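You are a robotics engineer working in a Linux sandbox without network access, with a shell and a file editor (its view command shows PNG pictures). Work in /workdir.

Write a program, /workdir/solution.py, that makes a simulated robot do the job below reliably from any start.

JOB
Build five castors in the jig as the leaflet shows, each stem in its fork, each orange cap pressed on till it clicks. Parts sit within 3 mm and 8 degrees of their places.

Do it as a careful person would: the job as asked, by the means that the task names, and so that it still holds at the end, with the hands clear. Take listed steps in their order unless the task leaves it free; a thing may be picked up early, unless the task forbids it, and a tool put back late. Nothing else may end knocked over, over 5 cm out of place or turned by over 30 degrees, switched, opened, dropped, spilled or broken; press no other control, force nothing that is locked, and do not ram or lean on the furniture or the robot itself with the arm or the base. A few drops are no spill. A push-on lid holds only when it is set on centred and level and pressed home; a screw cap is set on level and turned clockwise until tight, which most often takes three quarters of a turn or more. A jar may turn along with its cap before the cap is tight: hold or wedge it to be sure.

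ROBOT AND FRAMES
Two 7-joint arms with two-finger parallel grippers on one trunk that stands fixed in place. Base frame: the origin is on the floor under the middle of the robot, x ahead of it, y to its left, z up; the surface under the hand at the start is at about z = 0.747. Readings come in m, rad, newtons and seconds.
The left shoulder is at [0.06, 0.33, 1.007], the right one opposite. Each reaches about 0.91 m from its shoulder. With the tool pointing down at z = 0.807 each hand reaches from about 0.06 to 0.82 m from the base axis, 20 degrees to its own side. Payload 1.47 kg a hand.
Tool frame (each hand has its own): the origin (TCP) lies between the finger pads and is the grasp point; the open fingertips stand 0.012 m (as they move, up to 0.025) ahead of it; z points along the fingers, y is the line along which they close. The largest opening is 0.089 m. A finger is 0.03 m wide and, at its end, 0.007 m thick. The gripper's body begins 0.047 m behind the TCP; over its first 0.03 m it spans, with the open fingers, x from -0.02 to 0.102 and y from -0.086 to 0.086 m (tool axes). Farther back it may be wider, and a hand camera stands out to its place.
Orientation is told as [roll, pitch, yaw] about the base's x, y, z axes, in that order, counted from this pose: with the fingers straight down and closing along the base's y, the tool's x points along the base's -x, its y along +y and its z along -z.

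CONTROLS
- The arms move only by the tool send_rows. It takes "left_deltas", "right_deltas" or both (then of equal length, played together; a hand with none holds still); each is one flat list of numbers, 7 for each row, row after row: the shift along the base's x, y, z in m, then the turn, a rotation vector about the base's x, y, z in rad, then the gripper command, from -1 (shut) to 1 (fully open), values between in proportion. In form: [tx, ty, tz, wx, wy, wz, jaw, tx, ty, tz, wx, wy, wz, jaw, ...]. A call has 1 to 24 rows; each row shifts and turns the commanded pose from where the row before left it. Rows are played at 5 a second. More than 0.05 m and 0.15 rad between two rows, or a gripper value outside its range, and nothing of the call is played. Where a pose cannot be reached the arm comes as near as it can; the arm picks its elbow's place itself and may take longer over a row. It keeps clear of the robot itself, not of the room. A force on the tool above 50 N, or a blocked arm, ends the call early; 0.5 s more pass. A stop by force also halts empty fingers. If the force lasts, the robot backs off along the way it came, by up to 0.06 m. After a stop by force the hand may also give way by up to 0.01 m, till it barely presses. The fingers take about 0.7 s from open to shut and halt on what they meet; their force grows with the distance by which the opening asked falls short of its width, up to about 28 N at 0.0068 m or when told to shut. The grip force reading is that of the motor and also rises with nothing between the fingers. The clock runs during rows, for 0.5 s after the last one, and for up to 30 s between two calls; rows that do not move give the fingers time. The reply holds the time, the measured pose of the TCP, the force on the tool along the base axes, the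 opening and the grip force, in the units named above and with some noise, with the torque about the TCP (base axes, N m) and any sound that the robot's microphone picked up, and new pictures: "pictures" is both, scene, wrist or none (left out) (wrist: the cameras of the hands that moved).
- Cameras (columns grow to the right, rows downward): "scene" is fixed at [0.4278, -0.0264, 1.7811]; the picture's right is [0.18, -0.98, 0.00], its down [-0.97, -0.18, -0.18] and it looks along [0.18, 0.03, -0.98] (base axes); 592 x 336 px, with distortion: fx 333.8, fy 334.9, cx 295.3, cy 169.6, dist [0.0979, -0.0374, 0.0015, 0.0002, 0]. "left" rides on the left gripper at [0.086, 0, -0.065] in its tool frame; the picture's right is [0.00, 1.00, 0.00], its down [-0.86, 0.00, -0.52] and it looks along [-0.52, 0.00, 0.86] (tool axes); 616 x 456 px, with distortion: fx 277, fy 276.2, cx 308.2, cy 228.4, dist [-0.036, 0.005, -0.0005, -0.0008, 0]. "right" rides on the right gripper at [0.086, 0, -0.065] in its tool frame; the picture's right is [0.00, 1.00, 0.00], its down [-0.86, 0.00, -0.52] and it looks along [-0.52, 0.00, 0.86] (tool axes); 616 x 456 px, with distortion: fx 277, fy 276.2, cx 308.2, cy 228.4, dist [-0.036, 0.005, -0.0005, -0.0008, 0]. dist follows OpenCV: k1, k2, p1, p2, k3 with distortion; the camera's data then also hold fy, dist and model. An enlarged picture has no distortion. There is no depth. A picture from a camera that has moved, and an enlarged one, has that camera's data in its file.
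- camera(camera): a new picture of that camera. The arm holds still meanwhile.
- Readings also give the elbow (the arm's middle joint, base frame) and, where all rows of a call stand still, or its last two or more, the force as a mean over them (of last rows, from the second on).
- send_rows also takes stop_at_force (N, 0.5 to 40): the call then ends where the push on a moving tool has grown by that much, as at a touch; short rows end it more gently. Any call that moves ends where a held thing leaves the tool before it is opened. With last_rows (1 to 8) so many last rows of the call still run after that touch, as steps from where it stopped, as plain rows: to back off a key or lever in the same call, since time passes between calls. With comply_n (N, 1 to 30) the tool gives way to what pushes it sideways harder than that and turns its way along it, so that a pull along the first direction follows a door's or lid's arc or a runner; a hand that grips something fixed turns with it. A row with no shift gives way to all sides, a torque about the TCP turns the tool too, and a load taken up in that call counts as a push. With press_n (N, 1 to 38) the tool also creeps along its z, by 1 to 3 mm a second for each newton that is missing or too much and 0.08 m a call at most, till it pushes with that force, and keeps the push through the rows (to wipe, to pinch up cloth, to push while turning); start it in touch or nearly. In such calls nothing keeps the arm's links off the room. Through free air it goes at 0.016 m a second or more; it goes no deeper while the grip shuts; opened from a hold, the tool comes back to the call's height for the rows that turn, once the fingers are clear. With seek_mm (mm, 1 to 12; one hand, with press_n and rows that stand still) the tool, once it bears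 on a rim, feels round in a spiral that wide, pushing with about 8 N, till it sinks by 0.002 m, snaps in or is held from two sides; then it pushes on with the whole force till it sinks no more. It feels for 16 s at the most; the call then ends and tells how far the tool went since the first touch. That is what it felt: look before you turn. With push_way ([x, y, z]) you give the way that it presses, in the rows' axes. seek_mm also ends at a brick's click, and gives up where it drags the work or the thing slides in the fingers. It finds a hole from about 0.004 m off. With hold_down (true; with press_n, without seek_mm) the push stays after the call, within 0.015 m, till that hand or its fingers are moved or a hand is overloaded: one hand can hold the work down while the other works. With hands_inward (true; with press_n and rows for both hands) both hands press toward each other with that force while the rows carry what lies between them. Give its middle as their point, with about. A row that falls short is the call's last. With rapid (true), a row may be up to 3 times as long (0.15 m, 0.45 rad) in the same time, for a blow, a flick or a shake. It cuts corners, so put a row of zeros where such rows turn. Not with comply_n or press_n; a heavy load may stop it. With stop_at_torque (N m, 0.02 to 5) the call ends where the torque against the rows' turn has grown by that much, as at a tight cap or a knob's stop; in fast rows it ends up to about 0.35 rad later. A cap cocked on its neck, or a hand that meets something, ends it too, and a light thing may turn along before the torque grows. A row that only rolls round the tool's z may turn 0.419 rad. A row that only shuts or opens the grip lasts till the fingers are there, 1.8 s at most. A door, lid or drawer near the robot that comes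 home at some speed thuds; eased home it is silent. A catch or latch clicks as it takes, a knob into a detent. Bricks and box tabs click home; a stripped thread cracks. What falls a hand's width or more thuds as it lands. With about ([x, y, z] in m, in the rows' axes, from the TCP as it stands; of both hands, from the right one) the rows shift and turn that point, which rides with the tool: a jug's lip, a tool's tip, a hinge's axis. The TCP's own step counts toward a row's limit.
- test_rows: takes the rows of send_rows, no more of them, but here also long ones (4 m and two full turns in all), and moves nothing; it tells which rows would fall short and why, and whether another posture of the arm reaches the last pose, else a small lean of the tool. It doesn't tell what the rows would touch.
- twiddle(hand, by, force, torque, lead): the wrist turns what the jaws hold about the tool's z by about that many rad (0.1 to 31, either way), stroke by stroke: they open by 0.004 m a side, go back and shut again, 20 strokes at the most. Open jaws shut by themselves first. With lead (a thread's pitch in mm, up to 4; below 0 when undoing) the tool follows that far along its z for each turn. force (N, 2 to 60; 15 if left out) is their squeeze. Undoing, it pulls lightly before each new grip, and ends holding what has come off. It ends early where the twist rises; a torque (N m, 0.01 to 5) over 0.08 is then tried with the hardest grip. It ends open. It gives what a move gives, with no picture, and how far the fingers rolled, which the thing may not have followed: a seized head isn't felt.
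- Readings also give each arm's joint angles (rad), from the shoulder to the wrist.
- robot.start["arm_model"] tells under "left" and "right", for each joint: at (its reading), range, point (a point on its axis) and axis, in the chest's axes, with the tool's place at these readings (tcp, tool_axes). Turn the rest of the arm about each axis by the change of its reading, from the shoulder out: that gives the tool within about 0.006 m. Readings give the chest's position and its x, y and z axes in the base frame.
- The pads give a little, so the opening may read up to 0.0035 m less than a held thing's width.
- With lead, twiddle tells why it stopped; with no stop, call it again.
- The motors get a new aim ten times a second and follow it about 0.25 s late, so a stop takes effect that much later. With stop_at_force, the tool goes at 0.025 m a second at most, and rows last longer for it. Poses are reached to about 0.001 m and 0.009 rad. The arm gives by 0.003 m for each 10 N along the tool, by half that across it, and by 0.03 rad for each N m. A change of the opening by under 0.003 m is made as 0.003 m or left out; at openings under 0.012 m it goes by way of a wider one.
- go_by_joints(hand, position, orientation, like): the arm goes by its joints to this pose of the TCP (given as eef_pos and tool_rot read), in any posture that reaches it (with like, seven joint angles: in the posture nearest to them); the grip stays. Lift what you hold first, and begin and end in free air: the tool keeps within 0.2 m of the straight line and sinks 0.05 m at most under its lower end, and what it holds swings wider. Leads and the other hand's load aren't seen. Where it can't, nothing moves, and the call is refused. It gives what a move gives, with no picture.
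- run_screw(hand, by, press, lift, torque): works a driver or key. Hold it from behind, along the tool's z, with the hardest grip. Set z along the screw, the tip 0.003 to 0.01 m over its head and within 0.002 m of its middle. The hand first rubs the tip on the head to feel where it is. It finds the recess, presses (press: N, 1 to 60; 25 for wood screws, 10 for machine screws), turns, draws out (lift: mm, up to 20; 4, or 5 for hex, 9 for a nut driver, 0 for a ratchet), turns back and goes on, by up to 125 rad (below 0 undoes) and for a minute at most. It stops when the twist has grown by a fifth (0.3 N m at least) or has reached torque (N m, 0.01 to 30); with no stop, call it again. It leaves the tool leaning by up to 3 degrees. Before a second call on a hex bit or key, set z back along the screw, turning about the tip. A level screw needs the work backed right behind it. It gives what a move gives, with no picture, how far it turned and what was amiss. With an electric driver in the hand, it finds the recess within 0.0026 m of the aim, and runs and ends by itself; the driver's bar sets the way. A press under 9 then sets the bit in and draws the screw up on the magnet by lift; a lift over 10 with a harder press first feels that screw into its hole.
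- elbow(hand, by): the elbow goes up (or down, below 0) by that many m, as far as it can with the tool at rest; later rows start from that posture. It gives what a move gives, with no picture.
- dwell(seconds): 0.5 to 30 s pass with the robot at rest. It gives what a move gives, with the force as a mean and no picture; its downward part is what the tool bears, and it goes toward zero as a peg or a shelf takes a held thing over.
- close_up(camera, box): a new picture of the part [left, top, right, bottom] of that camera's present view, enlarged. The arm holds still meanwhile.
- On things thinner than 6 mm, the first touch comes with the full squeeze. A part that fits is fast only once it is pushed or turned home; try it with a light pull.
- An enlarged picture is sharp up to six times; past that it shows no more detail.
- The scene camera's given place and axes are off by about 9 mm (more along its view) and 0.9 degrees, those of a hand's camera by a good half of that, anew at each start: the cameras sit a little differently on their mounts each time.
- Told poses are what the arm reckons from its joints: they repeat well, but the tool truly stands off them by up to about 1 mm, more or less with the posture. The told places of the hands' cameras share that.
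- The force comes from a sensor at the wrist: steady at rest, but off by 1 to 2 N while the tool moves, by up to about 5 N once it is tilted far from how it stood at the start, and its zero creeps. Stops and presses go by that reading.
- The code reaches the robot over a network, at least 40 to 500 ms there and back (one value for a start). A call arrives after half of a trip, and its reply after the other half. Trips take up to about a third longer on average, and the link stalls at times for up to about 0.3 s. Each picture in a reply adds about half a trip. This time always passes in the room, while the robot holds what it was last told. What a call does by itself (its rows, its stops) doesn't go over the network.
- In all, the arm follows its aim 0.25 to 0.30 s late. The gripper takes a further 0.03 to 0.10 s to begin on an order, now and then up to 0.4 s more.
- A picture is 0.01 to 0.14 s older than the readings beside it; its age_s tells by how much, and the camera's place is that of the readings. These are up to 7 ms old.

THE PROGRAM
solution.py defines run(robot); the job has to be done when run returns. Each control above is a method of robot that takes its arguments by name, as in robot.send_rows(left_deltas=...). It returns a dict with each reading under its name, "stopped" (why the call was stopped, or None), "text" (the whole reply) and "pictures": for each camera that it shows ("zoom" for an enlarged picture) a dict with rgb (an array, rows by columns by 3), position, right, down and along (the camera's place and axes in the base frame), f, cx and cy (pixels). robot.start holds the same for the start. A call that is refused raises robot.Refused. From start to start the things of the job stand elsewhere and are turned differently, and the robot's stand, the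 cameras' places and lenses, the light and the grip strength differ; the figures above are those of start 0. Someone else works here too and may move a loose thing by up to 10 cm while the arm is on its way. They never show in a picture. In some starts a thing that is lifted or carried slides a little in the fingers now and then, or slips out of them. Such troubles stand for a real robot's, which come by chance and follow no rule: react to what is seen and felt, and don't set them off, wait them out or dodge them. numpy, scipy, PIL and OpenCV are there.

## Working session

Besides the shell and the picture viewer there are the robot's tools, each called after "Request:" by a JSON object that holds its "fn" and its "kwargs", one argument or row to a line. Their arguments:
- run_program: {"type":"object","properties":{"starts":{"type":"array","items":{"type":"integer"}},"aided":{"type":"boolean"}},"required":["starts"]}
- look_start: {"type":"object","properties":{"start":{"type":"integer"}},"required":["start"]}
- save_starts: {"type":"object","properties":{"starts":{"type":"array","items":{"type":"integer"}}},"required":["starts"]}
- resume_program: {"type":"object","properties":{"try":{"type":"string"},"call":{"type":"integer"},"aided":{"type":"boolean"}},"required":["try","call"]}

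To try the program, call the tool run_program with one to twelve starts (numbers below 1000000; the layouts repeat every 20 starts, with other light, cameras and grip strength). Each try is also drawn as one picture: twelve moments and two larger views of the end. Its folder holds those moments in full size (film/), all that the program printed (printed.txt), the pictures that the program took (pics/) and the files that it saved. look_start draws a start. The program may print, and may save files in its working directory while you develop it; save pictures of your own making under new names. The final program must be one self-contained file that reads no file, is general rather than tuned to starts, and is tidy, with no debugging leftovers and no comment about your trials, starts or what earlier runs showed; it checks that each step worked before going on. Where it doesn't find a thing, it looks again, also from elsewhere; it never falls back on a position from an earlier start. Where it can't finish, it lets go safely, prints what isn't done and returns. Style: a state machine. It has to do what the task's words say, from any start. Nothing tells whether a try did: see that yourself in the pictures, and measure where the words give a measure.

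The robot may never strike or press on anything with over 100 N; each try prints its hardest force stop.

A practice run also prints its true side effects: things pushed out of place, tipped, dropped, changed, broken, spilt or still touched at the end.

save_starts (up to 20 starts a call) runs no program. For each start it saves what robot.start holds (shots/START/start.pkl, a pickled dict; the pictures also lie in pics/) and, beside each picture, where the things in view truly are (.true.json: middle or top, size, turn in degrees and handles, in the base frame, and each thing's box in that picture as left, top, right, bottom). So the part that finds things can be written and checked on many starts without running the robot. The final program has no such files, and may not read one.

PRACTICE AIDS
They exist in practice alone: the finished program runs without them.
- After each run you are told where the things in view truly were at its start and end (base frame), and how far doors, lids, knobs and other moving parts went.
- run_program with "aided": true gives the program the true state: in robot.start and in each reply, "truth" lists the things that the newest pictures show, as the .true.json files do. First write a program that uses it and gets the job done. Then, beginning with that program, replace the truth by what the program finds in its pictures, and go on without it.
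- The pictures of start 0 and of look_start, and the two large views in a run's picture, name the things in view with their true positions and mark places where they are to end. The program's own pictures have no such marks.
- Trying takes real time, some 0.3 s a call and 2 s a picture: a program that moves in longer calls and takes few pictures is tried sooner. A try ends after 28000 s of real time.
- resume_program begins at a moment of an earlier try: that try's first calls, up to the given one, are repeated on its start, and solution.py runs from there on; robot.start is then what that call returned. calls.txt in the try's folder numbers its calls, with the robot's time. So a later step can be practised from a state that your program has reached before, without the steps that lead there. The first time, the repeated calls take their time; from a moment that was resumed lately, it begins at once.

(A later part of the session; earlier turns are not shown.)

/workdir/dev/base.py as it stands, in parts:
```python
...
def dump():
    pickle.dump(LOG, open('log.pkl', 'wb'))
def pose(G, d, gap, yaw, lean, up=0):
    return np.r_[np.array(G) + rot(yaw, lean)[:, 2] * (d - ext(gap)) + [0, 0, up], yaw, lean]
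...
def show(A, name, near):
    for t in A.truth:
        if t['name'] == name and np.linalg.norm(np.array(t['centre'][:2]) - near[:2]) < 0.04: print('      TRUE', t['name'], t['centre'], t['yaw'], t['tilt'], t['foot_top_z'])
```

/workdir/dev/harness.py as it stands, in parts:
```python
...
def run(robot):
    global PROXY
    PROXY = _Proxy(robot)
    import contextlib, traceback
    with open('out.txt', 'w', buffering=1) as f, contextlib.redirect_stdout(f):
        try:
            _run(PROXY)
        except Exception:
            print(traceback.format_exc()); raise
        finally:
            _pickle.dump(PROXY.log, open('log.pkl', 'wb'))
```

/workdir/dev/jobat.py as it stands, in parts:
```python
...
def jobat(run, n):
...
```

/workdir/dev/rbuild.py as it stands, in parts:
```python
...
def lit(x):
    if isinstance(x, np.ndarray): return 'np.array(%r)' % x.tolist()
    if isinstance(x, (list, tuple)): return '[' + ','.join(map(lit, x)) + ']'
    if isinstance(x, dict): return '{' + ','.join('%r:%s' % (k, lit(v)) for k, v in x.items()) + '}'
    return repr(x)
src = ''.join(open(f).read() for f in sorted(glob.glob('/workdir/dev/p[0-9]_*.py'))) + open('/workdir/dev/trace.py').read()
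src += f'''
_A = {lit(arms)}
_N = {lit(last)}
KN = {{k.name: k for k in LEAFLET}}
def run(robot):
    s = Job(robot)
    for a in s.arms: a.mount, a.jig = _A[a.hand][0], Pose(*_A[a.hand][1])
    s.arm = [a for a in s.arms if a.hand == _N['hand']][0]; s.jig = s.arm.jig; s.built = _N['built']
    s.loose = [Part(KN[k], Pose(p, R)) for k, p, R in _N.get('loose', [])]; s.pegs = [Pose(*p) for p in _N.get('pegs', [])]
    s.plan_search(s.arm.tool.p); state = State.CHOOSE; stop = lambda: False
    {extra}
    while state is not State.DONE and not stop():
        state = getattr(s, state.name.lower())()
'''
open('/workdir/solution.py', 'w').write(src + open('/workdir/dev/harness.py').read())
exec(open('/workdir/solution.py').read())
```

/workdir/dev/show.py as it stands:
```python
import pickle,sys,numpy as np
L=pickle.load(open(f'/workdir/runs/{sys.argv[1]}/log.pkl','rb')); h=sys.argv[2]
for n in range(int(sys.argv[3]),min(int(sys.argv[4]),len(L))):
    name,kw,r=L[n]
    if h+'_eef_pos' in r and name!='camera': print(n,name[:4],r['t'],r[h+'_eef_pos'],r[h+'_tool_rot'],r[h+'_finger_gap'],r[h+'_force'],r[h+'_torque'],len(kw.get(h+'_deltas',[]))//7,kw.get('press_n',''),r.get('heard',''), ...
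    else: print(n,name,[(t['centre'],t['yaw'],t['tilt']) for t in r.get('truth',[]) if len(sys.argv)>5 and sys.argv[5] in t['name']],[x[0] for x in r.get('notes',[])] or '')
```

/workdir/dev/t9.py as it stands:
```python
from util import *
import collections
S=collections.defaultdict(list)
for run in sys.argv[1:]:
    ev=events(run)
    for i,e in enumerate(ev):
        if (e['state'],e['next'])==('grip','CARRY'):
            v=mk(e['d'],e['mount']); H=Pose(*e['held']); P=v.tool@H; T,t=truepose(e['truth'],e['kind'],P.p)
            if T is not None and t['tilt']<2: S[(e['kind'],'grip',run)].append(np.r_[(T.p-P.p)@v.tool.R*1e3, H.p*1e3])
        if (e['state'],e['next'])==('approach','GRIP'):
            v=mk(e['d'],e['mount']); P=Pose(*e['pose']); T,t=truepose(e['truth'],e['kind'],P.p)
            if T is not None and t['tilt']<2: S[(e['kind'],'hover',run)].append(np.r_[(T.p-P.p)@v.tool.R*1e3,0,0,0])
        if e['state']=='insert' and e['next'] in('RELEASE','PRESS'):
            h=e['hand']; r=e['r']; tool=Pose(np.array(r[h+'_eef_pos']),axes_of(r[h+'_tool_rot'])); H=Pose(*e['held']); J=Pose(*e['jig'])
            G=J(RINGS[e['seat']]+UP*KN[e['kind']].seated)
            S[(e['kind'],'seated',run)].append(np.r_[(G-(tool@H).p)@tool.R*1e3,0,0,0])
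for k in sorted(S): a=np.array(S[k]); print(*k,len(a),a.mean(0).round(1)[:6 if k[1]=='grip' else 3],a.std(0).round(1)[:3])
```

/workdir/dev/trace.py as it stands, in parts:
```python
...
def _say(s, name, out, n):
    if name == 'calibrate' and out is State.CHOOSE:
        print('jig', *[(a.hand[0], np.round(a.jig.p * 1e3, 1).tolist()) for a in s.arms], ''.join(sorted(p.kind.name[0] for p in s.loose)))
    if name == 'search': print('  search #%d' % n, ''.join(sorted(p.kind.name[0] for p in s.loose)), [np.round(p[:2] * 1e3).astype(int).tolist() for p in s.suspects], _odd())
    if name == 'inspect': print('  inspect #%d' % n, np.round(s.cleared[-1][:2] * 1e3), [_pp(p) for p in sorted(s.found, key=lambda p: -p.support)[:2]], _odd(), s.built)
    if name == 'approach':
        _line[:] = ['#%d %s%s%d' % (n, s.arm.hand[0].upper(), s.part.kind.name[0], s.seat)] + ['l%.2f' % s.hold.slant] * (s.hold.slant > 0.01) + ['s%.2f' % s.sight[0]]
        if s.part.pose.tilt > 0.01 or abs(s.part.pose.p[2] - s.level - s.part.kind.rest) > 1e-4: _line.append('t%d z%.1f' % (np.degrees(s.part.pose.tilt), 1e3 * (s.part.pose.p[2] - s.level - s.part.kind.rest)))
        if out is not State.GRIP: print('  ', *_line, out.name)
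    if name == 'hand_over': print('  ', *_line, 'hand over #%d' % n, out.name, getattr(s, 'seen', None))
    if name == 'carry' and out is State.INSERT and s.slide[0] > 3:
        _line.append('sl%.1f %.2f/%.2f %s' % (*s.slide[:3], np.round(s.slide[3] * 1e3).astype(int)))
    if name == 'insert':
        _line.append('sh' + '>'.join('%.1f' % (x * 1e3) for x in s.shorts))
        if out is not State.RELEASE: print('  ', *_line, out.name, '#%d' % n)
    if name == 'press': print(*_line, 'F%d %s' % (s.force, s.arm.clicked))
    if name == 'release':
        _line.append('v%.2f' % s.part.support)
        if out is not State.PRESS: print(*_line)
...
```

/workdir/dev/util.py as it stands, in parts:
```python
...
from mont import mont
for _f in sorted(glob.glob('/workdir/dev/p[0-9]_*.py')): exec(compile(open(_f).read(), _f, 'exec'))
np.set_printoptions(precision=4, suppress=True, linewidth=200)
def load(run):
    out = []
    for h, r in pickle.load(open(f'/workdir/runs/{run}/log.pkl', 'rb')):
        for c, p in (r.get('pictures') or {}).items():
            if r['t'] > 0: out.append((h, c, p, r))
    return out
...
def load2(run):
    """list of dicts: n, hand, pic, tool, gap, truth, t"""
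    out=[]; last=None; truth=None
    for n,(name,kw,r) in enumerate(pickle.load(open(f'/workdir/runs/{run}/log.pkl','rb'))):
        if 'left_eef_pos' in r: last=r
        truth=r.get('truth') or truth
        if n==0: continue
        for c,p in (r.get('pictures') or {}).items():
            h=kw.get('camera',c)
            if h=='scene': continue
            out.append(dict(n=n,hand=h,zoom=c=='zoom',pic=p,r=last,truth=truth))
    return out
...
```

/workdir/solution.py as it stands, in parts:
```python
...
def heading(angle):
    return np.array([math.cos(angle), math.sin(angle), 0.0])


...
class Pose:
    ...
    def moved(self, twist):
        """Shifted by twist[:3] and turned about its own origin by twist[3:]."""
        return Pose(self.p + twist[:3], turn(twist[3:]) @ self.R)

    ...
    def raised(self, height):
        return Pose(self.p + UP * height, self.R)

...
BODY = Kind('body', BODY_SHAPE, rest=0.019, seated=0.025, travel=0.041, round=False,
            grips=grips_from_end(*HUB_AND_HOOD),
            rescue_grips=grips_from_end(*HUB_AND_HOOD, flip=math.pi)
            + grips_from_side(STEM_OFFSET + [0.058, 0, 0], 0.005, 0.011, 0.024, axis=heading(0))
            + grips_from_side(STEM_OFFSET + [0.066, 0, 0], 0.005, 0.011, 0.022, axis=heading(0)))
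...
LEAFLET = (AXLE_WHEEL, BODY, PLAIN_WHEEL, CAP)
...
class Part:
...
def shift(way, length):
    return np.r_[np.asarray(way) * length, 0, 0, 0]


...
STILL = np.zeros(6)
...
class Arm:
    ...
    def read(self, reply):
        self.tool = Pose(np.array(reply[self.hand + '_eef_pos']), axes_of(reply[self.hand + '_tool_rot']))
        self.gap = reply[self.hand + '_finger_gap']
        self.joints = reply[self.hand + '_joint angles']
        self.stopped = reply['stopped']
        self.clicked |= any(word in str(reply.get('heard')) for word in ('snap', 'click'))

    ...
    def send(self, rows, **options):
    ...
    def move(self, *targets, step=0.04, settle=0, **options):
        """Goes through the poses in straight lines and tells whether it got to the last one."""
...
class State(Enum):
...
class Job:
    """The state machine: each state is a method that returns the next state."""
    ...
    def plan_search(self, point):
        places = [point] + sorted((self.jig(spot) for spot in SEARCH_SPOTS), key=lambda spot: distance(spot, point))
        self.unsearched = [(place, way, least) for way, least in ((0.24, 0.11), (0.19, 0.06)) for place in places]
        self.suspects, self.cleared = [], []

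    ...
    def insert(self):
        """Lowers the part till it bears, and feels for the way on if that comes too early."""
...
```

```bash
cd /workdir && find runs -name log.pkl -size +1k | xargs ls -la | awk '{print $5,$9}'; for k in 33 34; do echo == $k; cut -c1-210 runs/014_start$k/out.txt | sed 's/| stopped in row 2.*//' | awk 'NR<=200' | grep -v "^  inspect.*\[\] " | head -75; done; head -c 600 runs/014_start34/calls.txt
```

```text
24253229 runs/004_start0/log.pkl
15861597 runs/006_start1/log.pkl
16708455 runs/006_start15/log.pkl
16708250 runs/006_start16/log.pkl
15018967 runs/006_start5/log.pkl
16708142 runs/006_start6/log.pkl
15861388 runs/006_start8/log.pkl
18961439 runs/007_start0/log.pkl
30706095 runs/008_start22/log.pkl
30310988 runs/009_start25/log.pkl
29003915 runs/009_start26/log.pkl
30044987 runs/009_start28/log.pkl
28731730 runs/009_start31/log.pkl
1374204 runs/010_start24/log.pkl
1119461 runs/011_start29/log.pkl
28498465 runs/012_start26/log.pkl
8170991 runs/013_start26/log.pkl
== 33
jig ('r', [547.0, -19.7, 752.3]) ('l', [547.0, -19.0, 752.6]) aaaaabbbbbcccccppppp
#36 La0 s0.95 sh0.0 v0.92
#52 La3 s0.92 sh1.8 v0.88
#68 La1 s0.91 sh1.8 v0.84
#84 La4 l0.08 s0.89 sh2.4 v0.75
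#100 La2 l0.28 s0.89 sh2.2 v0.89
#117 Rb2 s0.82 sh0.2 v0.73
   #138 t262.3 stopped in row 11 (right hand): the held thing left the tool; the commanded pose is now the measured one
body: it slipped out of the fingers
  search #141 bbbcccccppppp [[595, -86], [537, 40], [610, -61]] [('castor ', [0.589, -0.09, 0.779], 68)]
  search #164 bbbcccccppppp [] [('castor ', [0.589, -0.09, 0.779], 68)]
  search #166 bbbcccccppppp [[817, -172], [639, -78], [673, -176]] [('castor ', [0.589, -0.09, 0.779], 68)]
  search #190 bbbcccccppppp [[650, -233]] [('castor ', [0.589, -0.09, 0.779], 68)]
  search #199 bbbcccccppppp [[467, -26]] [('castor ', [0.589, -0.09, 0.779], 68)]
  search #209 bbbcccccppppp [] [('castor ', [0.589, -0.09, 0.779], 68)]
  search #212 bbbcccccppppp [[728, -232], [828, -228]] [('castor ', [0.589, -0.09, 0.779], 68)]
  search #231 bbbcccccppppp [] [('castor ', [0.589, -0.09, 0.779], 68)]
  search #234 bbbcccccppppp [] [('castor ', [0.589, -0.09, 0.779], 68)]
  search #237 bbbcccccppppp [[456, 236]] [('castor ', [0.589, -0.09, 0.779], 68)]
  search #246 bbbcccccppppp [[497, 106], [633, 110], [627, 0], [721, -174], [543, 118], [683, -40]] [('castor ', [0.589, -0.09, 0.779], 68)]
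  search #294 bbbcccccppppp [[649, -171]] [('castor ', [0.589, -0.09, 0.779], 68)]
  search #303 bbbcccccppppp [[751, -176], [687, -2], [685, -78], [827, 110], [587, -154], [693, 66], [797, -178]] [('castor ', [0.589, -0.09, 0.779], 68)]
  search #362 bbbcccccppppp [[574, -95], [626, -235], [476, -175], [408, -171], [700, -243]] [('castor ', [0.589, -0.09, 0.779], 68)]
  search #399 bbbcccccppppp [[351, -58], [447, -4], [461, -84]] [('castor ', [0.589, -0.09, 0.779], 68)]
  search #423 bbbcccccppppp [[696, 223], [628, 231], [654, 125], [406, 285]] [('castor ', [0.589, -0.09, 0.779], 68)]
  search #454 bbbcccccppppp [] [('castor ', [0.589, -0.09, 0.779], 68)]
  search #457 bbbcccccppppp [[828, 220], [762, 234], [686, 258], [690, 328]] [('castor ', [0.589, -0.09, 0.779], 68)]
  search #490 bbbcccccppppp [[458, -250], [474, -126], [506, -304]] [('castor ', [0.589, -0.09, 0.779], 68)]
  search #514 bbbcccccppppp [[528, 248]] [('castor ', [0.589, -0.09, 0.779], 68)]
#526 Rb4 s0.80 sl7.2 0.86/0.71 [  0   0   0  -7 -41  25] sh1.1 v0.73
#542 Rb1 s0.90 sh-0.0 v0.72
   #568 t2091.9 the right tool went since the first touch: [-0.0015, -0.0013, -0.0048] 
#558 Rb3 l0.28 s0.87 sh18.4>-0.2 v0.54
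Not done: castor 1 lacks its body, plain wheel, cap
Not done: castor 2 lacks its plain wheel, cap
Not done: castor 3 lacks its plain wheel, cap
Not done: castor 4 lacks its plain wheel, cap
Not done: castor 5 lacks its plain wheel, cap
== 34
jig ('r', [547.1, -20.0, 752.4]) ('l', [546.8, -19.5, 752.2]) aaaabbbbbcccccpppppp
  search #34 aaaabbbbbcccccpppppp [[505, -20]] []
  search #43 aaaabbbbbcccccpppppp [] []
  search #45 aaaabbbbbcccccpppppp [[457, -18]] []
  search #53 aaaabbbbbcccccpppppp [[591, -175], [671, -177]] []
  search #70 aaaabbbbbcccccpppppp [[490, -233], [570, -233]] []
  search #87 aaaabbbbbcccccpppppp [] []
  search #90 aaaabbbbbcccccpppppp [] []
  search #93 aaaabbbbbcccccpppppp [] []
  search #96 aaaabbbbbcccccpppppp [[650, -233], [730, -233], [810, -235]] []
  search #122 aaaaabbbbbcccccppppp [[834, 181]] []
#126 La0 s0.91 sh-0.1 v0.87
#142 La3 s0.92 sh0.2 v0.90
#158 La1 s0.89 sh0.0 v0.87
#174 La4 s0.91 sh0.5 v0.90
#190 La2 l0.28 s0.88 sh0.2 v0.92
#207 Rb2 s0.81 sl3.9 0.74/0.89 [ 0  1  0 -1  2  2] sh-0.0 v0.65
#223 Rb4 s0.85 sh-0.1 v0.61
#239 Rb1 s0.84 sh-0.2 v0.62
#255 Rb3 s0.82 sl4.2 0.81/0.55 [  0   0   0 -32 -33 -21] sh0.4 v0.67
#271 Rb0 l0.28 s0.74 sh-0.1 v0.54
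   #298 t698.9 the left tool went since the first touch: [-0.0012, 0.0003, -0.0218] 
#288 Lp0 s0.96 sh21.7>0.0 v0.95
   #315 t746.1 the left tool went since the first touch: [0.0015, 0.0025, 0.0005]
#305 Lp3 s0.95 sh20.6>0.3 v0.94
#322 Lp1 s0.92 sh0.3 v0.92
   #348 t822.0 the left tool went since the first touch: [-0.0037, 0.0013, 0.0016]
#338 Lp4 s0.94 sh21.1>1.6 v0.95
#355 Lp2 l0.22 s0.95 sh0.1 v0.95
   #382 t887.6 the right tool went since the first touch: [-0.001, -0.0008, -0.0051] 
cap: it does not seem to sit right
#372 Rc2 s0.81 sh5.3>0.1 v0.49
  search #394 cccc [] []
  search #396 cccc [[489, 89]] []
cap: it is not between the fingers
  search #413 cccc [[513, 72], [505, 65]] []
cap: it is not between the fingers
  search #429 cccc [[513, 73], [505, 65]] []
cap: it is not between the fingers
  search #445 cccc [[513, 71], [505, 65]] []
cap: it has not clicked
#440 Lc0 l3.14 s0.70 t180 z54.5 F40 False
  search #467 cccc [] []
  search #469 cccc [[497, 89]] []
cap: it is not between the fingers
  search #485 cccc [[513, 72], [505, 65]] []
cap: it has not clicked
#480 Lc0 l3.14 s0.73 t179 z54.2 F40 False
cap: it has not clicked
#480 Lc0 l3.14 s0.73 t179 z54.2 F40 False
cap: it has not clicked
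#480 Lc0 l3.14 s0.73 t179 z54.2 F40 False
  search #533 cccc [] []
  search #535 cccc [[497, 89]] []
cap: it has not clicked
#480 Lc0 l3.14 s0.73 t179 z54.2 F40 False
  search #557 cccc [] []
  search #559 cccc [[497, 87]] []
   #571 Rc2 s0.91 sh11.0 CARRY #581
   #587 t1428.3 the right tool went since the first touch: [0.0034, -0.0054, -0.0012]
   #588 t1445.2 the right tool went since the first touch: [0.0008, 0.0004, -0.001]
   #571 Rc2 s0.91 sh11.0 sl3.8 0.92/0.54 [-3  0  2  0 84  0] sh9.7>8.5>7.4 CARRY #589
cap: laid down, to be taken anew
   #616 t1533.1 the left tool went since the first touch: [0.0043, -0.0037, 0.0019]
   #617 t1546.8 the left tool went since the first touch: [-0.0085, 0.0066, -0.0017]
#606 Lc0 l0.22 s0.98 t20 z-8.4 sl7.5 0.72/0.63 [   4    0   -3    0 -206    0] sh7.6>5.0>3.4 v0.66 F20 True
   #639 t1608.3 the right tool went since the first touch: [0.0006, -0.0018, 0.0001]
   #640 t1625.2 the right tool went since the first touch: [0.0034, 0.0043, 0.0025]
   #629 Rc2 s0.96 t0 z-2.2 sl8.1 0.86/0.67 [ -5   0   3   0 250   0] sh8.4>8.3>10.9 CARRY #641
   #647 t1649.4 the right tool went since the first touch: [0.0036, -0.0029, 0.0018]
   #629 Rc2 s0.96 t0 z-2.2 sl8.1 0.86/0.67 [ -5   0   3   0 250   0] sh8.4>8.3>10.9 sh8.4>10.2 CARRY #648
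cap: laid down, to be taken anew
cap: it is not between the fingers
  search #670 cccc [[541, 79], [541, -129]] []
   #674 Lc3 s0.95 t15 z-7.8 CHOOSE
1 6.4 s go_by_joints
2 8.6 s go_by_joints
3 8.8 s camera
4 12.9 s send_rows
5 13.1 s camera
6 17.1 s send_rows
7 17.2 s camera
8 19.4 s send_rows
9 19.5 s camera
10 22.9 s send_rows
11 23.1 s camera
12 25.7 s send_rows
13 25.9 s camera
14 29.7 s send_rows
15 29.8 s camera
16 38.8 s send_rows
17 39.0 s camera
18 50.6 s send_rows
19 54.7 s send_rows
20 54.8 s camera
21 58.8 s send_rows
22 58.9 s camera
23 61.1 s send_rows
24 61.2 s camera
25 64.6 s send_rows
26 64.8 s camera
27 67.4 s send_rows
28 67.6 s camera
29 71.4 s send_rows
30 71.5 s camera
31 78.3 s send_rows
32 78.5 s camera
33 84.3 s s
```

View /workdir/runs/014_start33/film.png

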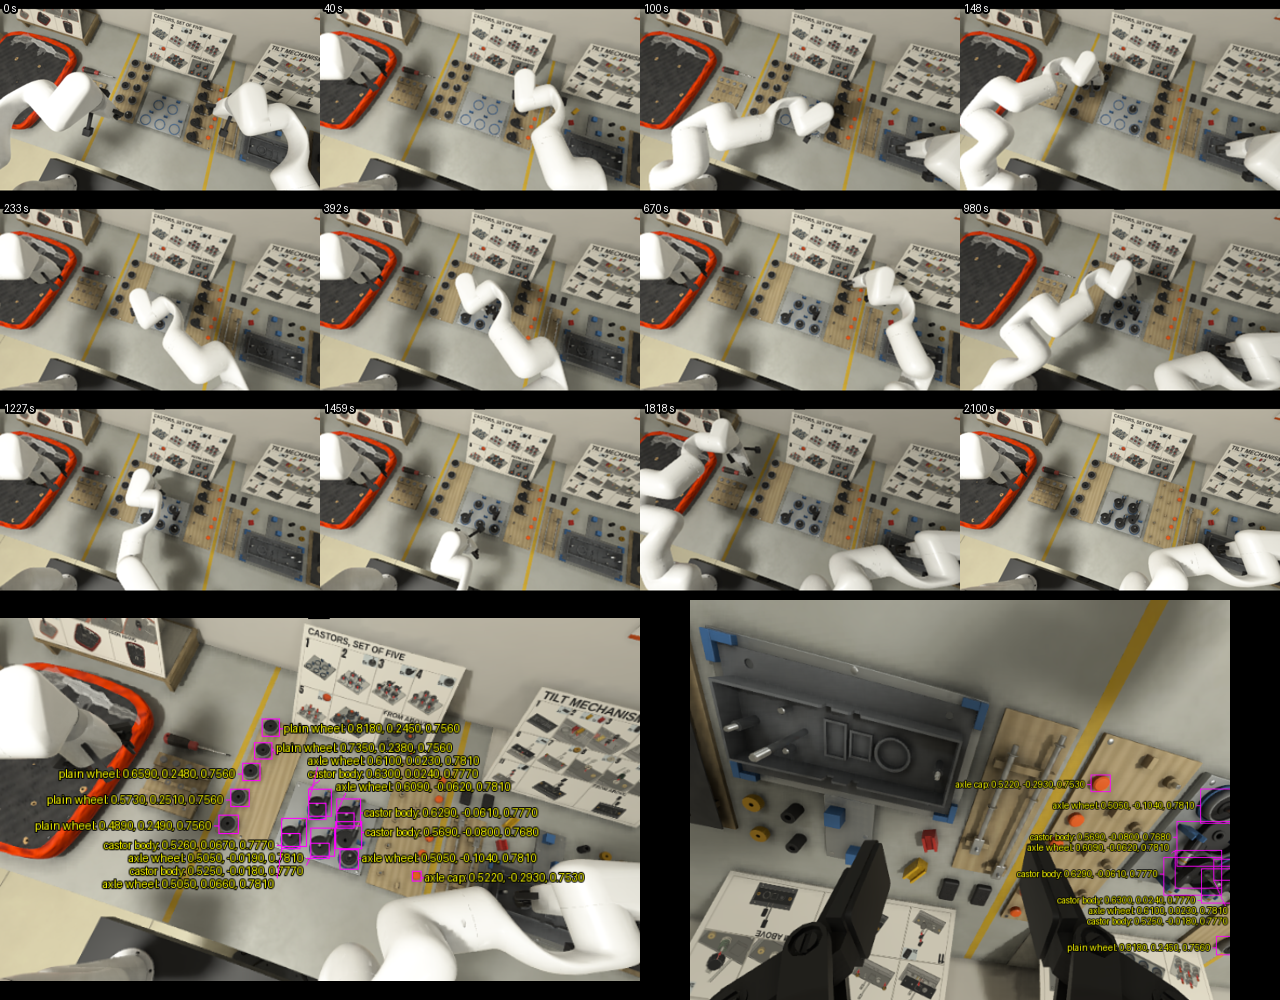

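```bash
cd /workdir && cat dev/t10.py; python3 - <<'E'
p='dev/harness.py'; s=open(p).read()
s=s.replace("""            _pickle.dump(PROXY.log, open('log.pkl', 'wb'))""","""            blob = _pickle.dumps(PROXY.log)
            for k in range(0, len(blob), 30_000_000): open('log.%02d' % (k // 30_000_000), 'wb').write(blob[k:k + 30_000_000])""")
open(p,'w').write(s)
import re,glob
open('dev/logio.py','w').write('''import pickle, glob, os, functools
@functools.lru_cache(4)
def readlog(run):
    d = f'/workdir/runs/{run}/'
    if os.path.exists(d + 'log.pkl'): return pickle.load(open(d + 'log.pkl', 'rb'))
    return pickle.loads(b''.join(open(f, 'rb').read() for f in sorted(glob.glob(d + 'log.[0-9][0-9]'))))
''')
for p in ('dev/util.py','dev/jobat.py','dev/rbuild.py','dev/show.py','dev/t10.py','dev/t9.py'):
    s=open(p).read()
    s=s.replace("pickle.load(open(f'/workdir/runs/{run}/log.pkl','rb'))","readlog(run)").replace("pickle.load(open(f'/workdir/runs/{run}/log.pkl', 'rb'))","readlog(run)").replace("pickle.load(open(f'/workdir/runs/{sys.argv[1]}/log.pkl','rb'))","readlog(sys.argv[1])")
    if 'readlog' in s: s="import sys; sys.path.insert(0,'/workdir/dev')\nfrom logio import readlog\n"+s
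    open(p,'w').write(s)
E
cat > dev/e6.py <<'E'

def run(robot):
    s = Job(robot); state = State.PREPARE
    while state is not State.CHOOSE:
        state = getattr(s, state.name.lower())()
E
cat dev/p[0-9]_*.py dev/trace.py dev/e6.py dev/harness.py > solution.py
```

```text
from util import *
run,h,a,b=sys.argv[1],sys.argv[2],int(sys.argv[3]),int(sys.argv[4])
L=pickle.load(open(f'/workdir/runs/{run}/log.pkl','rb'))
C=None
for n,(name,kw,r) in enumerate(L):
    if h+'_eef_pos' not in r or name in('camera','close_up'): continue
    M=Pose(np.array(r[h+'_eef_pos']),axes_of(r[h+'_tool_rot']))
    if C is None or r['stopped'] or name=='go_by_joints': C=M; e='reset'
    elif h+'_deltas' in kw:
        D=np.array(kw[h+'_deltas']).reshape(-1,7)
        for row in D: C=C.moved(row[:6])
        e=(np.round((M.p-C.p)*1e3,1),np.round(Rotation.from_matrix(M.R@C.R.T).as_rotvec()*1e3),'move',np.round(D[:,:3].sum(0)*1e3,1),len(D))
    else: continue
    if a<=n<b: print(n,*e,r[h+'_joint angles'],sep=' ' if e!='reset' else '')
```

Request:
{"fn": "run_program", "kwargs": {
  "starts": [33,34,35],
  "aided": true
}}

```text
start 33: the program ran to its end; ended at 79 s after 32 calls; force stops 0; side effects: none; picture: runs/015_start33/film.png
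truly, at the start (base frame, m): axle wheel middle [0.498, 0.164, 0.777], turned -88.0 degrees; castor body middle [0.496, -0.218, 0.767], turned -180.0 degrees; plain wheel middle [0.489, 0.249, 0.756], turned -86.0 degrees; axle wheel middle [0.586, 0.176, 0.777], turned -84.0 degrees; castor body middle [0.576, -0.218, 0.767], turned -180.0 degrees; plain wheel middle [0.573, 0.251, 0.756], turned -85.0 degrees; axle wheel middle [0.667, 0.177, 0.777], turned -91.0 degrees; castor body middle [0.656, -0.218, 0.767], turned -180.0 degrees; plain wheel middle [0.659, 0.248, 0.756], turned -93.0 degrees; axle wheel middle [0.745, 0.152, 0.777], turned -89.0 degrees; castor body middle [0.736, -0.218, 0.767], turned -180.0 degrees; plain wheel middle [0.735, 0.238, 0.756], turned -91.0 degrees; axle wheel middle [0.815, 0.163, 0.777], turned -90.0 degrees; castor body middle [0.816, -0.218, 0.767], turned -180.0 degrees; plain wheel middle [0.818, 0.245, 0.756], turned -91.0 degrees; axle cap middle [0.522, -0.293, 0.753], turned -107.0 degrees
truly, at the end (base frame, m): axle wheel middle [0.498, 0.164, 0.777], turned -88.0 degrees; castor body middle [0.496, -0.218, 0.767], turned -180.0 degrees; plain wheel middle [0.489, 0.249, 0.756], turned -86.0 degrees; axle wheel middle [0.586, 0.176, 0.777], turned -84.0 degrees; castor body middle [0.576, -0.218, 0.767], turned -180.0 degrees; plain wheel middle [0.573, 0.251, 0.756], turned -85.0 degrees; axle wheel middle [0.667, 0.177, 0.777], turned -91.0 degrees; castor body middle [0.656, -0.218, 0.767], turned -180.0 degrees; plain wheel middle [0.659, 0.248, 0.756], turned -93.0 degrees; axle wheel middle [0.745, 0.152, 0.777], turned -89.0 degrees; castor body middle [0.736, -0.218, 0.767], turned -180.0 degrees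; plain wheel middle [0.735, 0.238, 0.756], turned -91.0 degrees; axle wheel middle [0.815, 0.163, 0.777], turned -90.0 degrees; castor body middle [0.816, -0.218, 0.767], turned -180.0 degrees; plain wheel middle [0.818, 0.245, 0.756], turned -91.0 degrees; axle cap middle [0.522, -0.293, 0.753], turned -107.0 degrees

start 34: the program ran to its end; ended at 75 s after 32 calls; force stops 0; side effects: none; picture: runs/015_start34/film.png
truly, at the start (base frame, m): axle wheel middle [0.501, 0.169, 0.777], turned -84.0 degrees; castor body middle [0.496, -0.218, 0.767], turned -180.0 degrees; plain wheel middle [0.497, 0.24, 0.756], turned -93.0 degrees; axle wheel middle [0.585, 0.153, 0.777], turned -92.0 degrees; castor body middle [0.576, -0.218, 0.767], turned -180.0 degrees; plain wheel middle [0.576, 0.221, 0.756], turned -93.0 degrees; axle wheel middle [0.663, 0.166, 0.777], turned -100.0 degrees; castor body middle [0.656, -0.218, 0.767], turned -180.0 degrees; plain wheel middle [0.661, 0.244, 0.756], turned -90.0 degrees; axle wheel middle [0.743, 0.159, 0.777], turned -93.0 degrees; castor body middle [0.736, -0.218, 0.767], turned -180.0 degrees; plain wheel middle [0.737, 0.229, 0.756], turned -89.0 degrees; axle wheel middle [0.815, 0.163, 0.777], turned -90.0 degrees; castor body middle [0.816, -0.218, 0.767], turned -180.0 degrees; plain wheel middle [0.809, 0.239, 0.756], turned -100.0 degrees; axle cap middle [0.495, -0.29, 0.753], turned -76.0 degrees
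truly, at the end (base frame, m): axle wheel middle [0.501, 0.169, 0.777], turned -84.0 degrees; castor body middle [0.496, -0.218, 0.767], turned -180.0 degrees; plain wheel middle [0.497, 0.24, 0.756], turned -93.0 degrees; axle wheel middle [0.585, 0.153, 0.777], turned -92.0 degrees; castor body middle [0.576, -0.218, 0.767], turned -180.0 degrees; plain wheel middle [0.576, 0.221, 0.756], turned -93.0 degrees; axle wheel middle [0.663, 0.166, 0.777], turned -100.0 degrees; castor body middle [0.656, -0.218, 0.767], turned -180.0 degrees; plain wheel middle [0.661, 0.244, 0.756], turned -90.0 degrees; axle wheel middle [0.743, 0.159, 0.777], turned -93.0 degrees; castor body middle [0.736, -0.218, 0.767], turned -180.0 degrees; plain wheel middle [0.737, 0.229, 0.756], turned -89.0 degrees; axle wheel middle [0.815, 0.163, 0.777], turned -90.0 degrees; castor body middle [0.816, -0.218, 0.767], turned -180.0 degrees; plain wheel middle [0.809, 0.239, 0.756], turned -100.0 degrees; axle cap middle [0.495, -0.29, 0.753], turned -76.0 degrees

start 35: the program ran to its end; ended at 71 s after 32 calls; force stops 0; side effects: none; picture: runs/015_start35/film.png
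truly, at the start (base frame, m): axle wheel middle [0.499, 0.166, 0.777], turned -94.0 degrees; castor body middle [0.496, -0.218, 0.767], turned -180.0 degrees; plain wheel middle [0.499, 0.242, 0.756], turned -91.0 degrees; axle wheel middle [0.573, 0.159, 0.777], turned -85.0 degrees; castor body middle [0.576, -0.218, 0.767], turned -180.0 degrees; plain wheel middle [0.586, 0.239, 0.756], turned -100.0 degrees; axle wheel middle [0.663, 0.152, 0.777], turned -89.0 degrees; castor body middle [0.656, -0.218, 0.767], turned -180.0 degrees; plain wheel middle [0.664, 0.241, 0.756], turned -92.0 degrees; axle wheel middle [0.739, 0.167, 0.777], turned -85.0 degrees; castor body middle [0.736, -0.218, 0.767], turned -180.0 degrees; plain wheel middle [0.747, 0.243, 0.756], turned -89.0 degrees; axle wheel middle [0.815, 0.163, 0.777], turned -90.0 degrees; castor body middle [0.816, -0.218, 0.767], turned -180.0 degrees; plain wheel middle [0.815, 0.243, 0.756], turned -90.0 degrees; axle cap middle [0.504, -0.305, 0.753], turned -98.0 degrees
truly, at the end (base frame, m): axle wheel middle [0.499, 0.166, 0.777], turned -94.0 degrees; castor body middle [0.496, -0.218, 0.767], turned -180.0 degrees; plain wheel middle [0.499, 0.242, 0.756], turned -91.0 degrees; axle wheel middle [0.573, 0.159, 0.777], turned -85.0 degrees; castor body middle [0.576, -0.218, 0.767], turned -180.0 degrees; plain wheel middle [0.586, 0.239, 0.756], turned -100.0 degrees; axle wheel middle [0.663, 0.152, 0.777], turned -89.0 degrees; castor body middle [0.656, -0.218, 0.767], turned -180.0 degrees; plain wheel middle [0.664, 0.241, 0.756], turned -92.0 degrees; axle wheel middle [0.739, 0.167, 0.777], turned -85.0 degrees; castor body middle [0.736, -0.218, 0.767], turned -180.0 degrees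; plain wheel middle [0.747, 0.243, 0.756], turned -89.0 degrees; axle wheel middle [0.815, 0.163, 0.777], turned -90.0 degrees; castor body middle [0.816, -0.218, 0.767], turned -180.0 degrees; plain wheel middle [0.815, 0.243, 0.756], turned -90.0 degrees; axle cap middle [0.504, -0.305, 0.753], turned -98.0 degrees
```

```bash
cd /workdir/dev && python3 t10.py 009_start26 left 34 66 | cut -c1-170; python3 - <<'E'
from logio import readlog
L=readlog('009_start26')
for n in (40,41,42,43,44,45): print(n,L[n][0],L[n][2].get('text','')[:900].replace('\n',' | '))
E
```

```text
34 [-1.5 -0.   0.6] [4. 3. 5.] move [-158.7  -73.4  -69.6] 13 [0.072, 0.19, 0.318, 2.182, -0.094, 0.778, -2.552]
36 [-0.6  0.4  1.2] [2. 4. 5.] move [  0.2   0.1 -48.1] 11 [0.08, 0.295, 0.3, 2.206, -0.138, 0.658, -2.525]
37 [-0.7  0.4  1.2] [2. 4. 5.] move [0. 0. 0.] 1 [0.08, 0.295, 0.3, 2.206, -0.138, 0.658, -2.525]
39 [-1.6 -0.   0.5] [2. 5. 5.] move [ 0.  0. 20.] 3 [0.07, 0.251, 0.312, 2.199, -0.113, 0.709, -2.541]
40 [-0.9  0.6  0.9] [0. 3. 7.] move [   3.4 -258.3   57.7] 11 [0.456, 0.637, 0.422, 1.463, -0.272, 1.098, -2.489]
43 [-1.5  0.7  0.6] [-3.  2.  7.] move [ -1.   -0.7 -63.4] 15 [0.464, 0.717, 0.401, 1.522, -0.314, 0.963, -2.461]
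44reset[0.473, 0.738, 0.396, 1.506, -0.325, 0.97, -2.454]
45 [0. 0. 0.] [0. 0. 0.] move [0. 0. 0.] 1 [0.473, 0.738, 0.396, 1.504, -0.325, 0.97, -2.454]
46 [-0.4  0.1  0.5] [ 0. -0.  0.] move [ 0.   0.  42.6] 5 [0.463, 0.679, 0.419, 1.477, -0.302, 1.058, -2.468]
48 [-0.2  0.5  1.1] [-1. -5. -2.] move [ 67.3 258.3  -0.6] 10 [0.035, 0.389, 0.326, 1.908, -0.161, 0.864, -2.56]
50 [-0.2  0.   0.2] [ -3. -10.  -3.] move [ -0.9  -0.7 -49.7] 11 [0.049, 0.478, 0.307, 1.939, -0.206, 0.749, -2.529]
51 [-0.1  0.   0.5] [ 3. -5. -3.] move [0. 0. 0.] 1 [0.052, 0.482, 0.305, 1.93, -0.208, 0.763, -2.527]
53 [-0.2 -0.6  1.4] [ 3. -5. -3.] move [ 0.  0. 20.] 3 [0.044, 0.443, 0.319, 1.92, -0.192, 0.81, -2.538]
54 [ 0.3 -0.1  1.1] [-6. -4. -6.] move [  37.3 -214.    56.1] 10 [0.41, 0.852, 0.363, 1.093, -0.283, 1.243, -2.536]
57 [-0.3 -0.3  1. ] [-2.  0. -4.] move [ -0.8  -0.6 -62.7] 15 [0.414, 0.92, 0.349, 1.152, -0.311, 1.127, -2.513]
58reset[0.41, 0.929, 0.347, 1.168, -0.318, 1.094, -2.512]
59 [0. 0. 0.] [0. 0. 0.] move [0. 0. 0.] 1 [0.41, 0.929, 0.347, 1.168, -0.318, 1.094, -2.512]
60 [-0.7 -0.1  0.2] [ 0.  0. -0.] move [ 0.   0.  45.8] 5 [0.408, 0.874, 0.363, 1.131, -0.304, 1.185, -2.52]
62 [-1.1  0.4 -0. ] [2. 2. 1.] move [ 60.2 225.   -0.2] 9 [0.058, 0.684, 0.286, 1.438, -0.208, 1.052, -2.477]
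64 [-0.4  0.6  0.4] [-1. -2.  0.] move [  0.4  -0.8 -49. ] 11 [0.059, 0.75, 0.276, 1.477, -0.23, 0.941, -2.463]
65 [-0.6  0.3  0.3] [-1. -2.  0.] move [0. 0. 0.] 1 [0.059, 0.75, 0.278, 1.478, -0.23, 0.941, -2.463]
40 send_rows t: 84.5 | left_eef_pos: [0.5065, -0.1044, 0.8791] | left_tool_rot: [-0.005, 0.0, -0.276] | left_force: [-0.4, -0.6, -0.3] | left_mean force: [0.01, -0.68, -0.62] | left_torque: [0.09, -0.06, 0.0] | left_finger_gap: 0.0079 | left_finger_force: 27.9 | left_joint angles: [0.456, 0.637, 0.422, 1.463, -0.272, 1.098, -2.489] | left_elbow: [0.241, 0.217, 1.214] | right_eef_pos: [0.5118, -0.4949, 0.9774] | right_tool_rot: [0.004, -0.002, 0.25] | right_force: [-0.4, 0.0, 0.2] | right_mean force: [-0.36, -0.13, 0.08] | right_torque: [0.0, -0.05, -0.01] | right_finger_gap: 0.0888 | right_finger_force: 0.1 | right_joint angles: [-0.368, 0.031, 0.017, 1.974, 0.003, 1.136, 2.539] | right_elbow: [0.118, -0.3511, 1.298] | left joints allow a turn about the tool's z of: [0.698, -6.109] | chest position: [0.0, -0.0001, 1.0068] | chest axes: [[1.0, 0.0, 0.0], [0.0, 1.0, 0.0], [0.0, 0.0, 1.0]]
41 close_up 2.15 times; it has an f, cx and cy of its own
42 camera taken
43 send_rows t: 88.6 | left_eef_pos: [0.5049, -0.105, 0.8154] | left_tool_rot: [-0.005, 0.0, -0.276] | left_force: [-0.5, -0.2, -0.8] | left_torque: [0.02, -0.08, 0.0] | left_finger_gap: 0.0079 | left_finger_force: 28.0 | left_joint angles: [0.464, 0.717, 0.401, 1.522, -0.314, 0.963, -2.461] | left_elbow: [0.2558, 0.209, 1.1959] | right_eef_pos: [0.5118, -0.4948, 0.9773] | right_tool_rot: [0.004, -0.002, 0.25] | right_force: [-0.4, -0.2, 0.0] | right_torque: [0.03, -0.06, -0.01] | right_finger_gap: 0.0888 | right_finger_force: 0.1 | right_joint angles: [-0.367, 0.031, 0.017, 1.974, 0.003, 1.136, 2.539] | right_elbow: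 [0.118, -0.3511, 1.298] | left joints allow a turn about the tool's z of: [0.873, -6.109] | chest position: [0.0, -0.0001, 1.0068] | chest axes: [[1.0, 0.0, 0.0], [0.0, 1.0, 0.0], [0.0, 0.0, 1.0]]
44 send_rows t: 90.7 | left_eef_pos: [0.5058, -0.1056, 0.8078] | left_tool_rot: [0.007, 0.006, -0.276] | left_force: [-0.4, -0.2, -0.6] | left_torque: [0.05, -0.03, 0.0] | left_finger_gap: 0.0079 | left_finger_force: 27.7 | left_joint angles: [0.473, 0.738, 0.396, 1.506, -0.325, 0.97, -2.454] | left_elbow: [0.258, 0.206, 1.191] | right_eef_pos: [0.5118, -0.4949, 0.9773] | right_tool_rot: [0.004, -0.002, 0.25] | right_force: [-0.3, 0.0, 0.2] | right_torque: [0.0, -0.04, -0.01] | right_finger_gap: 0.0888 | right_finger_force: 0.0 | right_joint angles: [-0.367, 0.031, 0.017, 1.974, 0.003, 1.136, 2.539] | right_elbow: [0.118, -0.3511, 1.298] | left joints allow a turn about the tool's z of: [0.873, -6.109] | chest position: [0.0, -0.0001, 1.0068] | chest axes: [[1.0, 0.0, 0.0], [0.0, 1.0, 0.0], [0.0, 0.0, 1.0]] | stopped in row 7 (left hand): the force on the tool changed by as much as was asked; the commanded pose now lies on the row's line, 
45 send_rows t: 91.9 | left_eef_pos: [0.5058, -0.1056, 0.8078] | left_tool_rot: [0.007, 0.006, -0.276] | left_force: [-0.3, -0.2, -0.3] | left_mean force: [-0.46, -0.22, -0.29] | left_torque: [0.02, -0.05, 0.01] | left_finger_gap: 0.0343 | left_finger_force: 0.1 | left_joint angles: [0.473, 0.738, 0.396, 1.504, -0.325, 0.97, -2.454] | left_elbow: [0.258, 0.206, 1.191] | right_eef_pos: [0.5118, -0.4948, 0.9773] | right_tool_rot: [0.004, -0.002, 0.25] | right_force: [-0.3, -0.1, 0.1] | right_mean force: [-0.35, -0.08, 0.09] | right_torque: [0.02, -0.04, -0.01] | right_finger_gap: 0.0888 | right_finger_force: 0.1 | right_joint angles: [-0.367,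 0.031, 0.017, 1.974, 0.003, 1.136, 2.539] | right_elbow: [0.118, -0.3511, 1.298] | left joints allow a turn about the tool's z of: [0.873, -6.109] | chest position: [0.0, -0.0001, 1.0068] | chest axes: [[1.0, 0.0, 0.0], [0.0, 1.0, 0.0], [0.0, 0.0, 1.0]]
```

```bash
cd /workdir && cat > dev/rb2.py <<'E'
"""rb2.py calibration_run built 'code' [file]: solution.py with the mounts of that run"""
import sys, glob, numpy as np
sys.path.insert(0,'/workdir/dev')
from logio import readlog
L = readlog(sys.argv[1]); arms = {}; last = None
for n, (_, _, r) in enumerate(L):
    for s, nx, note in r.get('notes', []):
        if note['jig']: arms[note['hand']] = (note['mount'], note['jig'])
        if s == 'calibrate': last = note
def lit(x):
    if isinstance(x, np.ndarray): return 'np.array(%r)' % x.tolist()
    if isinstance(x, (list, tuple)): return '[' + ','.join(map(lit, x)) + ']'
    if isinstance(x, dict): return '{' + ','.join('%r:%s' % (k, lit(v)) for k, v in x.items()) + '}'
    return repr(x)
src = ''.join(open(f).read() for f in sorted(glob.glob('/workdir/dev/p[0-9]_*.py'))) + open('/workdir/dev/trace.py').read()
src += f'''
_A = {lit(arms)}
_N = {lit(last)}
KN = {{k.name: k for k in LEAFLET}}
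def restore(robot, hand, built):
    s = Job(robot)
    for a in s.arms: a.mount, a.jig = _A[a.hand][0], Pose(*_A[a.hand][1])
    s.arm = [a for a in s.arms if a.hand == hand][0]; s.jig = s.arm.jig; s.built = list(built)
    loose = sorted([Part(KN[k], Pose(p, R)) for k, p, R in _N['loose']], key=lambda p: p.pose.p[0])
    for i, k in enumerate(LEAFLET):
        mine = [p for p in loose if p.kind is k]; used = sum(b > i for b in built)
        s.loose += mine[used:]
        if k is BODY: s.pegs = [p.pose for p in mine[:used]]
    s.plan_search(s.arm.tool.p)
    return s
def until(s, state, stop):
    while state is not State.DONE and not stop(state):
        state = getattr(s, state.name.lower())()
    return state
''' + open('/workdir/dev/' + sys.argv[2]).read()
open('/workdir/solution.py', 'w').write(src + open('/workdir/dev/harness.py').read())
exec(open('/workdir/solution.py').read())
E
cat > dev/e7.py <<'E'

def run(robot):
    s = restore(robot, 'right', [2] * 5); rnd = np.random.default_rng(1)
    while min(s.built) < 4:
        if until(s, State.CHOOSE, lambda st: st is State.INSERT) is not State.INSERT: return
        arm, kind, place = s.arm, s.part.kind, s.place
        bore = lambda: (arm.tool @ s.held).p - (place @ s.held).p
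        f = lambda: '[%.1f %.1f|%.1f]' % tuple(bore() * 1e3)
        def to(z, off=0, **kw):
            d = np.r_[0, 0, z] + off - bore(); n = int(np.ceil(abs(d[2]) / kw.pop('step', 0.005))) or 1
            rows = [np.r_[0, 0, d[2] / n, 0, 0, 0] for _ in range(n)]; rows[0][:2] = d[:2]
            return arm.send(rows, **kw)
        print(kind.name, s.seat)
        for trial in range(4):
            arm.clicked = False
            a = rnd.uniform(0, 6.28); off = heading(a) * 0.0012 * (trial == 3)
            arm.move(place.raised(kind.travel + 0.03).moved(shift(heading(rnd.uniform(0, 6.28)), 0.01)))
            line = ['  t%d' % trial]
            if trial == 3: line.append('off%s' % np.round(off[:2] * 1e3, 1))
            if trial == 0:
                arm.move(place.raised(kind.travel + 0.03), place.raised(kind.travel + 0.004), step=0.005); line.append(f())
            else:
                arm.move(place.raised(kind.travel + 0.03), place.raised(kind.travel + 0.016), step=0.005); line.append(f())
                for z in (0.012, 0.008, 0.005, 0.0025):
                    to(kind.travel + z, off); line.append(f())
            low = kind.travel - 0.004
            good = lambda: bore()[2] < kind.travel - 0.003
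            to(low - 0.003, off if trial else bore() * [0, 0, 0], step=0.002, stop_at_force=4); line.append('4N' + f())
            if not good():
                arm.send([STILL] * 3, press_n=7, push_way=[0, 0, -1]); line.append('P7' + f())
            if not good():
                arm.send([STILL] * 3, press_n=7, comply_n=1, push_way=[0, 0, -1]); line.append('C7' + f())
            if not good():
                arm.send([STILL] * 2, press_n=8, seek_mm=2, push_way=[0, 0, -1]); line.append('S2' + f())
            print(*line, 'OK' if good() else 'FAIL', 'click' * arm.clicked)
            if arm.clicked: break
            to(kind.travel + 0.006, bore() * [1, 1, 0])
        until(s, State.RELEASE if arm.clicked else State.CARRY, lambda st: st is State.CHOOSE)
E
python3 dev/rb2.py 015_start35 e7.py && sed -n '208,216p' runs/014_start35/calls.txt
```

```text
208 388.9 s send_rows
209 389.9 s send_rows
210 391.5 s send_rows
211 391.6 s camera
212 401.5 s send_rows
213 404.7 s send_rows
214 404.8 s camera
215 406.4 s send_rows
216 406.5 s camera
```

Request:
{"fn": "resume_program", "kwargs": {
  "try": "014_start35",
  "call": 211,
  "aided": true
}}

```text
start 35: the program ran to its end; ended at 1094 s after 466 calls; force stops 0; side effects: cs cap5 is still touched; picture: runs/016_start35/film.png
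truly, at the start (base frame, m): axle wheel middle [0.499, 0.166, 0.777], turned -94.0 degrees; castor body middle [0.496, -0.218, 0.767], turned -180.0 degrees; plain wheel middle [0.499, 0.242, 0.756], turned -91.0 degrees; axle wheel middle [0.573, 0.159, 0.777], turned -85.0 degrees; castor body middle [0.576, -0.218, 0.767], turned -180.0 degrees; plain wheel middle [0.586, 0.239, 0.756], turned -100.0 degrees; axle wheel middle [0.663, 0.152, 0.777], turned -89.0 degrees; castor body middle [0.656, -0.218, 0.767], turned -180.0 degrees; plain wheel middle [0.664, 0.241, 0.756], turned -92.0 degrees; axle wheel middle [0.739, 0.167, 0.777], turned -85.0 degrees; castor body middle [0.736, -0.218, 0.767], turned -180.0 degrees; plain wheel middle [0.747, 0.243, 0.756], turned -89.0 degrees; axle wheel middle [0.815, 0.163, 0.777], turned -90.0 degrees; castor body middle [0.816, -0.218, 0.767], turned -180.0 degrees; plain wheel middle [0.815, 0.243, 0.756], turned -90.0 degrees; axle cap middle [0.504, -0.305, 0.753], turned -98.0 degrees
truly, at the end (base frame, m): axle wheel middle [0.505, -0.105, 0.781], turned -117.0 degrees; castor body middle [0.526, 0.066, 0.777], turned -91.0 degrees; plain wheel middle [0.505, -0.105, 0.794], turned -85.0 degrees; axle wheel middle [0.61, -0.062, 0.781], turned -100.0 degrees; castor body middle [0.63, 0.024, 0.777], turned -90.0 degrees; plain wheel middle [0.61, -0.062, 0.794], turned -98.0 degrees; axle wheel middle [0.505, -0.02, 0.781], turned -100.0 degrees; castor body middle [0.525, -0.018, 0.777], turned -90.0 degrees; plain wheel middle [0.505, -0.02, 0.794], turned -93.0 degrees; axle wheel middle [0.609, 0.022, 0.781], turned -101.0 degrees; castor body middle [0.63, -0.061, 0.777], turned -91.0 degrees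; plain wheel middle [0.609, 0.022, 0.794], turned -99.0 degrees; axle wheel middle [0.506, 0.065, 0.781], turned -89.0 degrees; castor body middle [0.526, -0.103, 0.777], turned -89.0 degrees; plain wheel middle [0.506, 0.065, 0.794], turned -75.0 degrees; axle cap middle [0.506, 0.065, 0.808], turned -61.0 degrees
```

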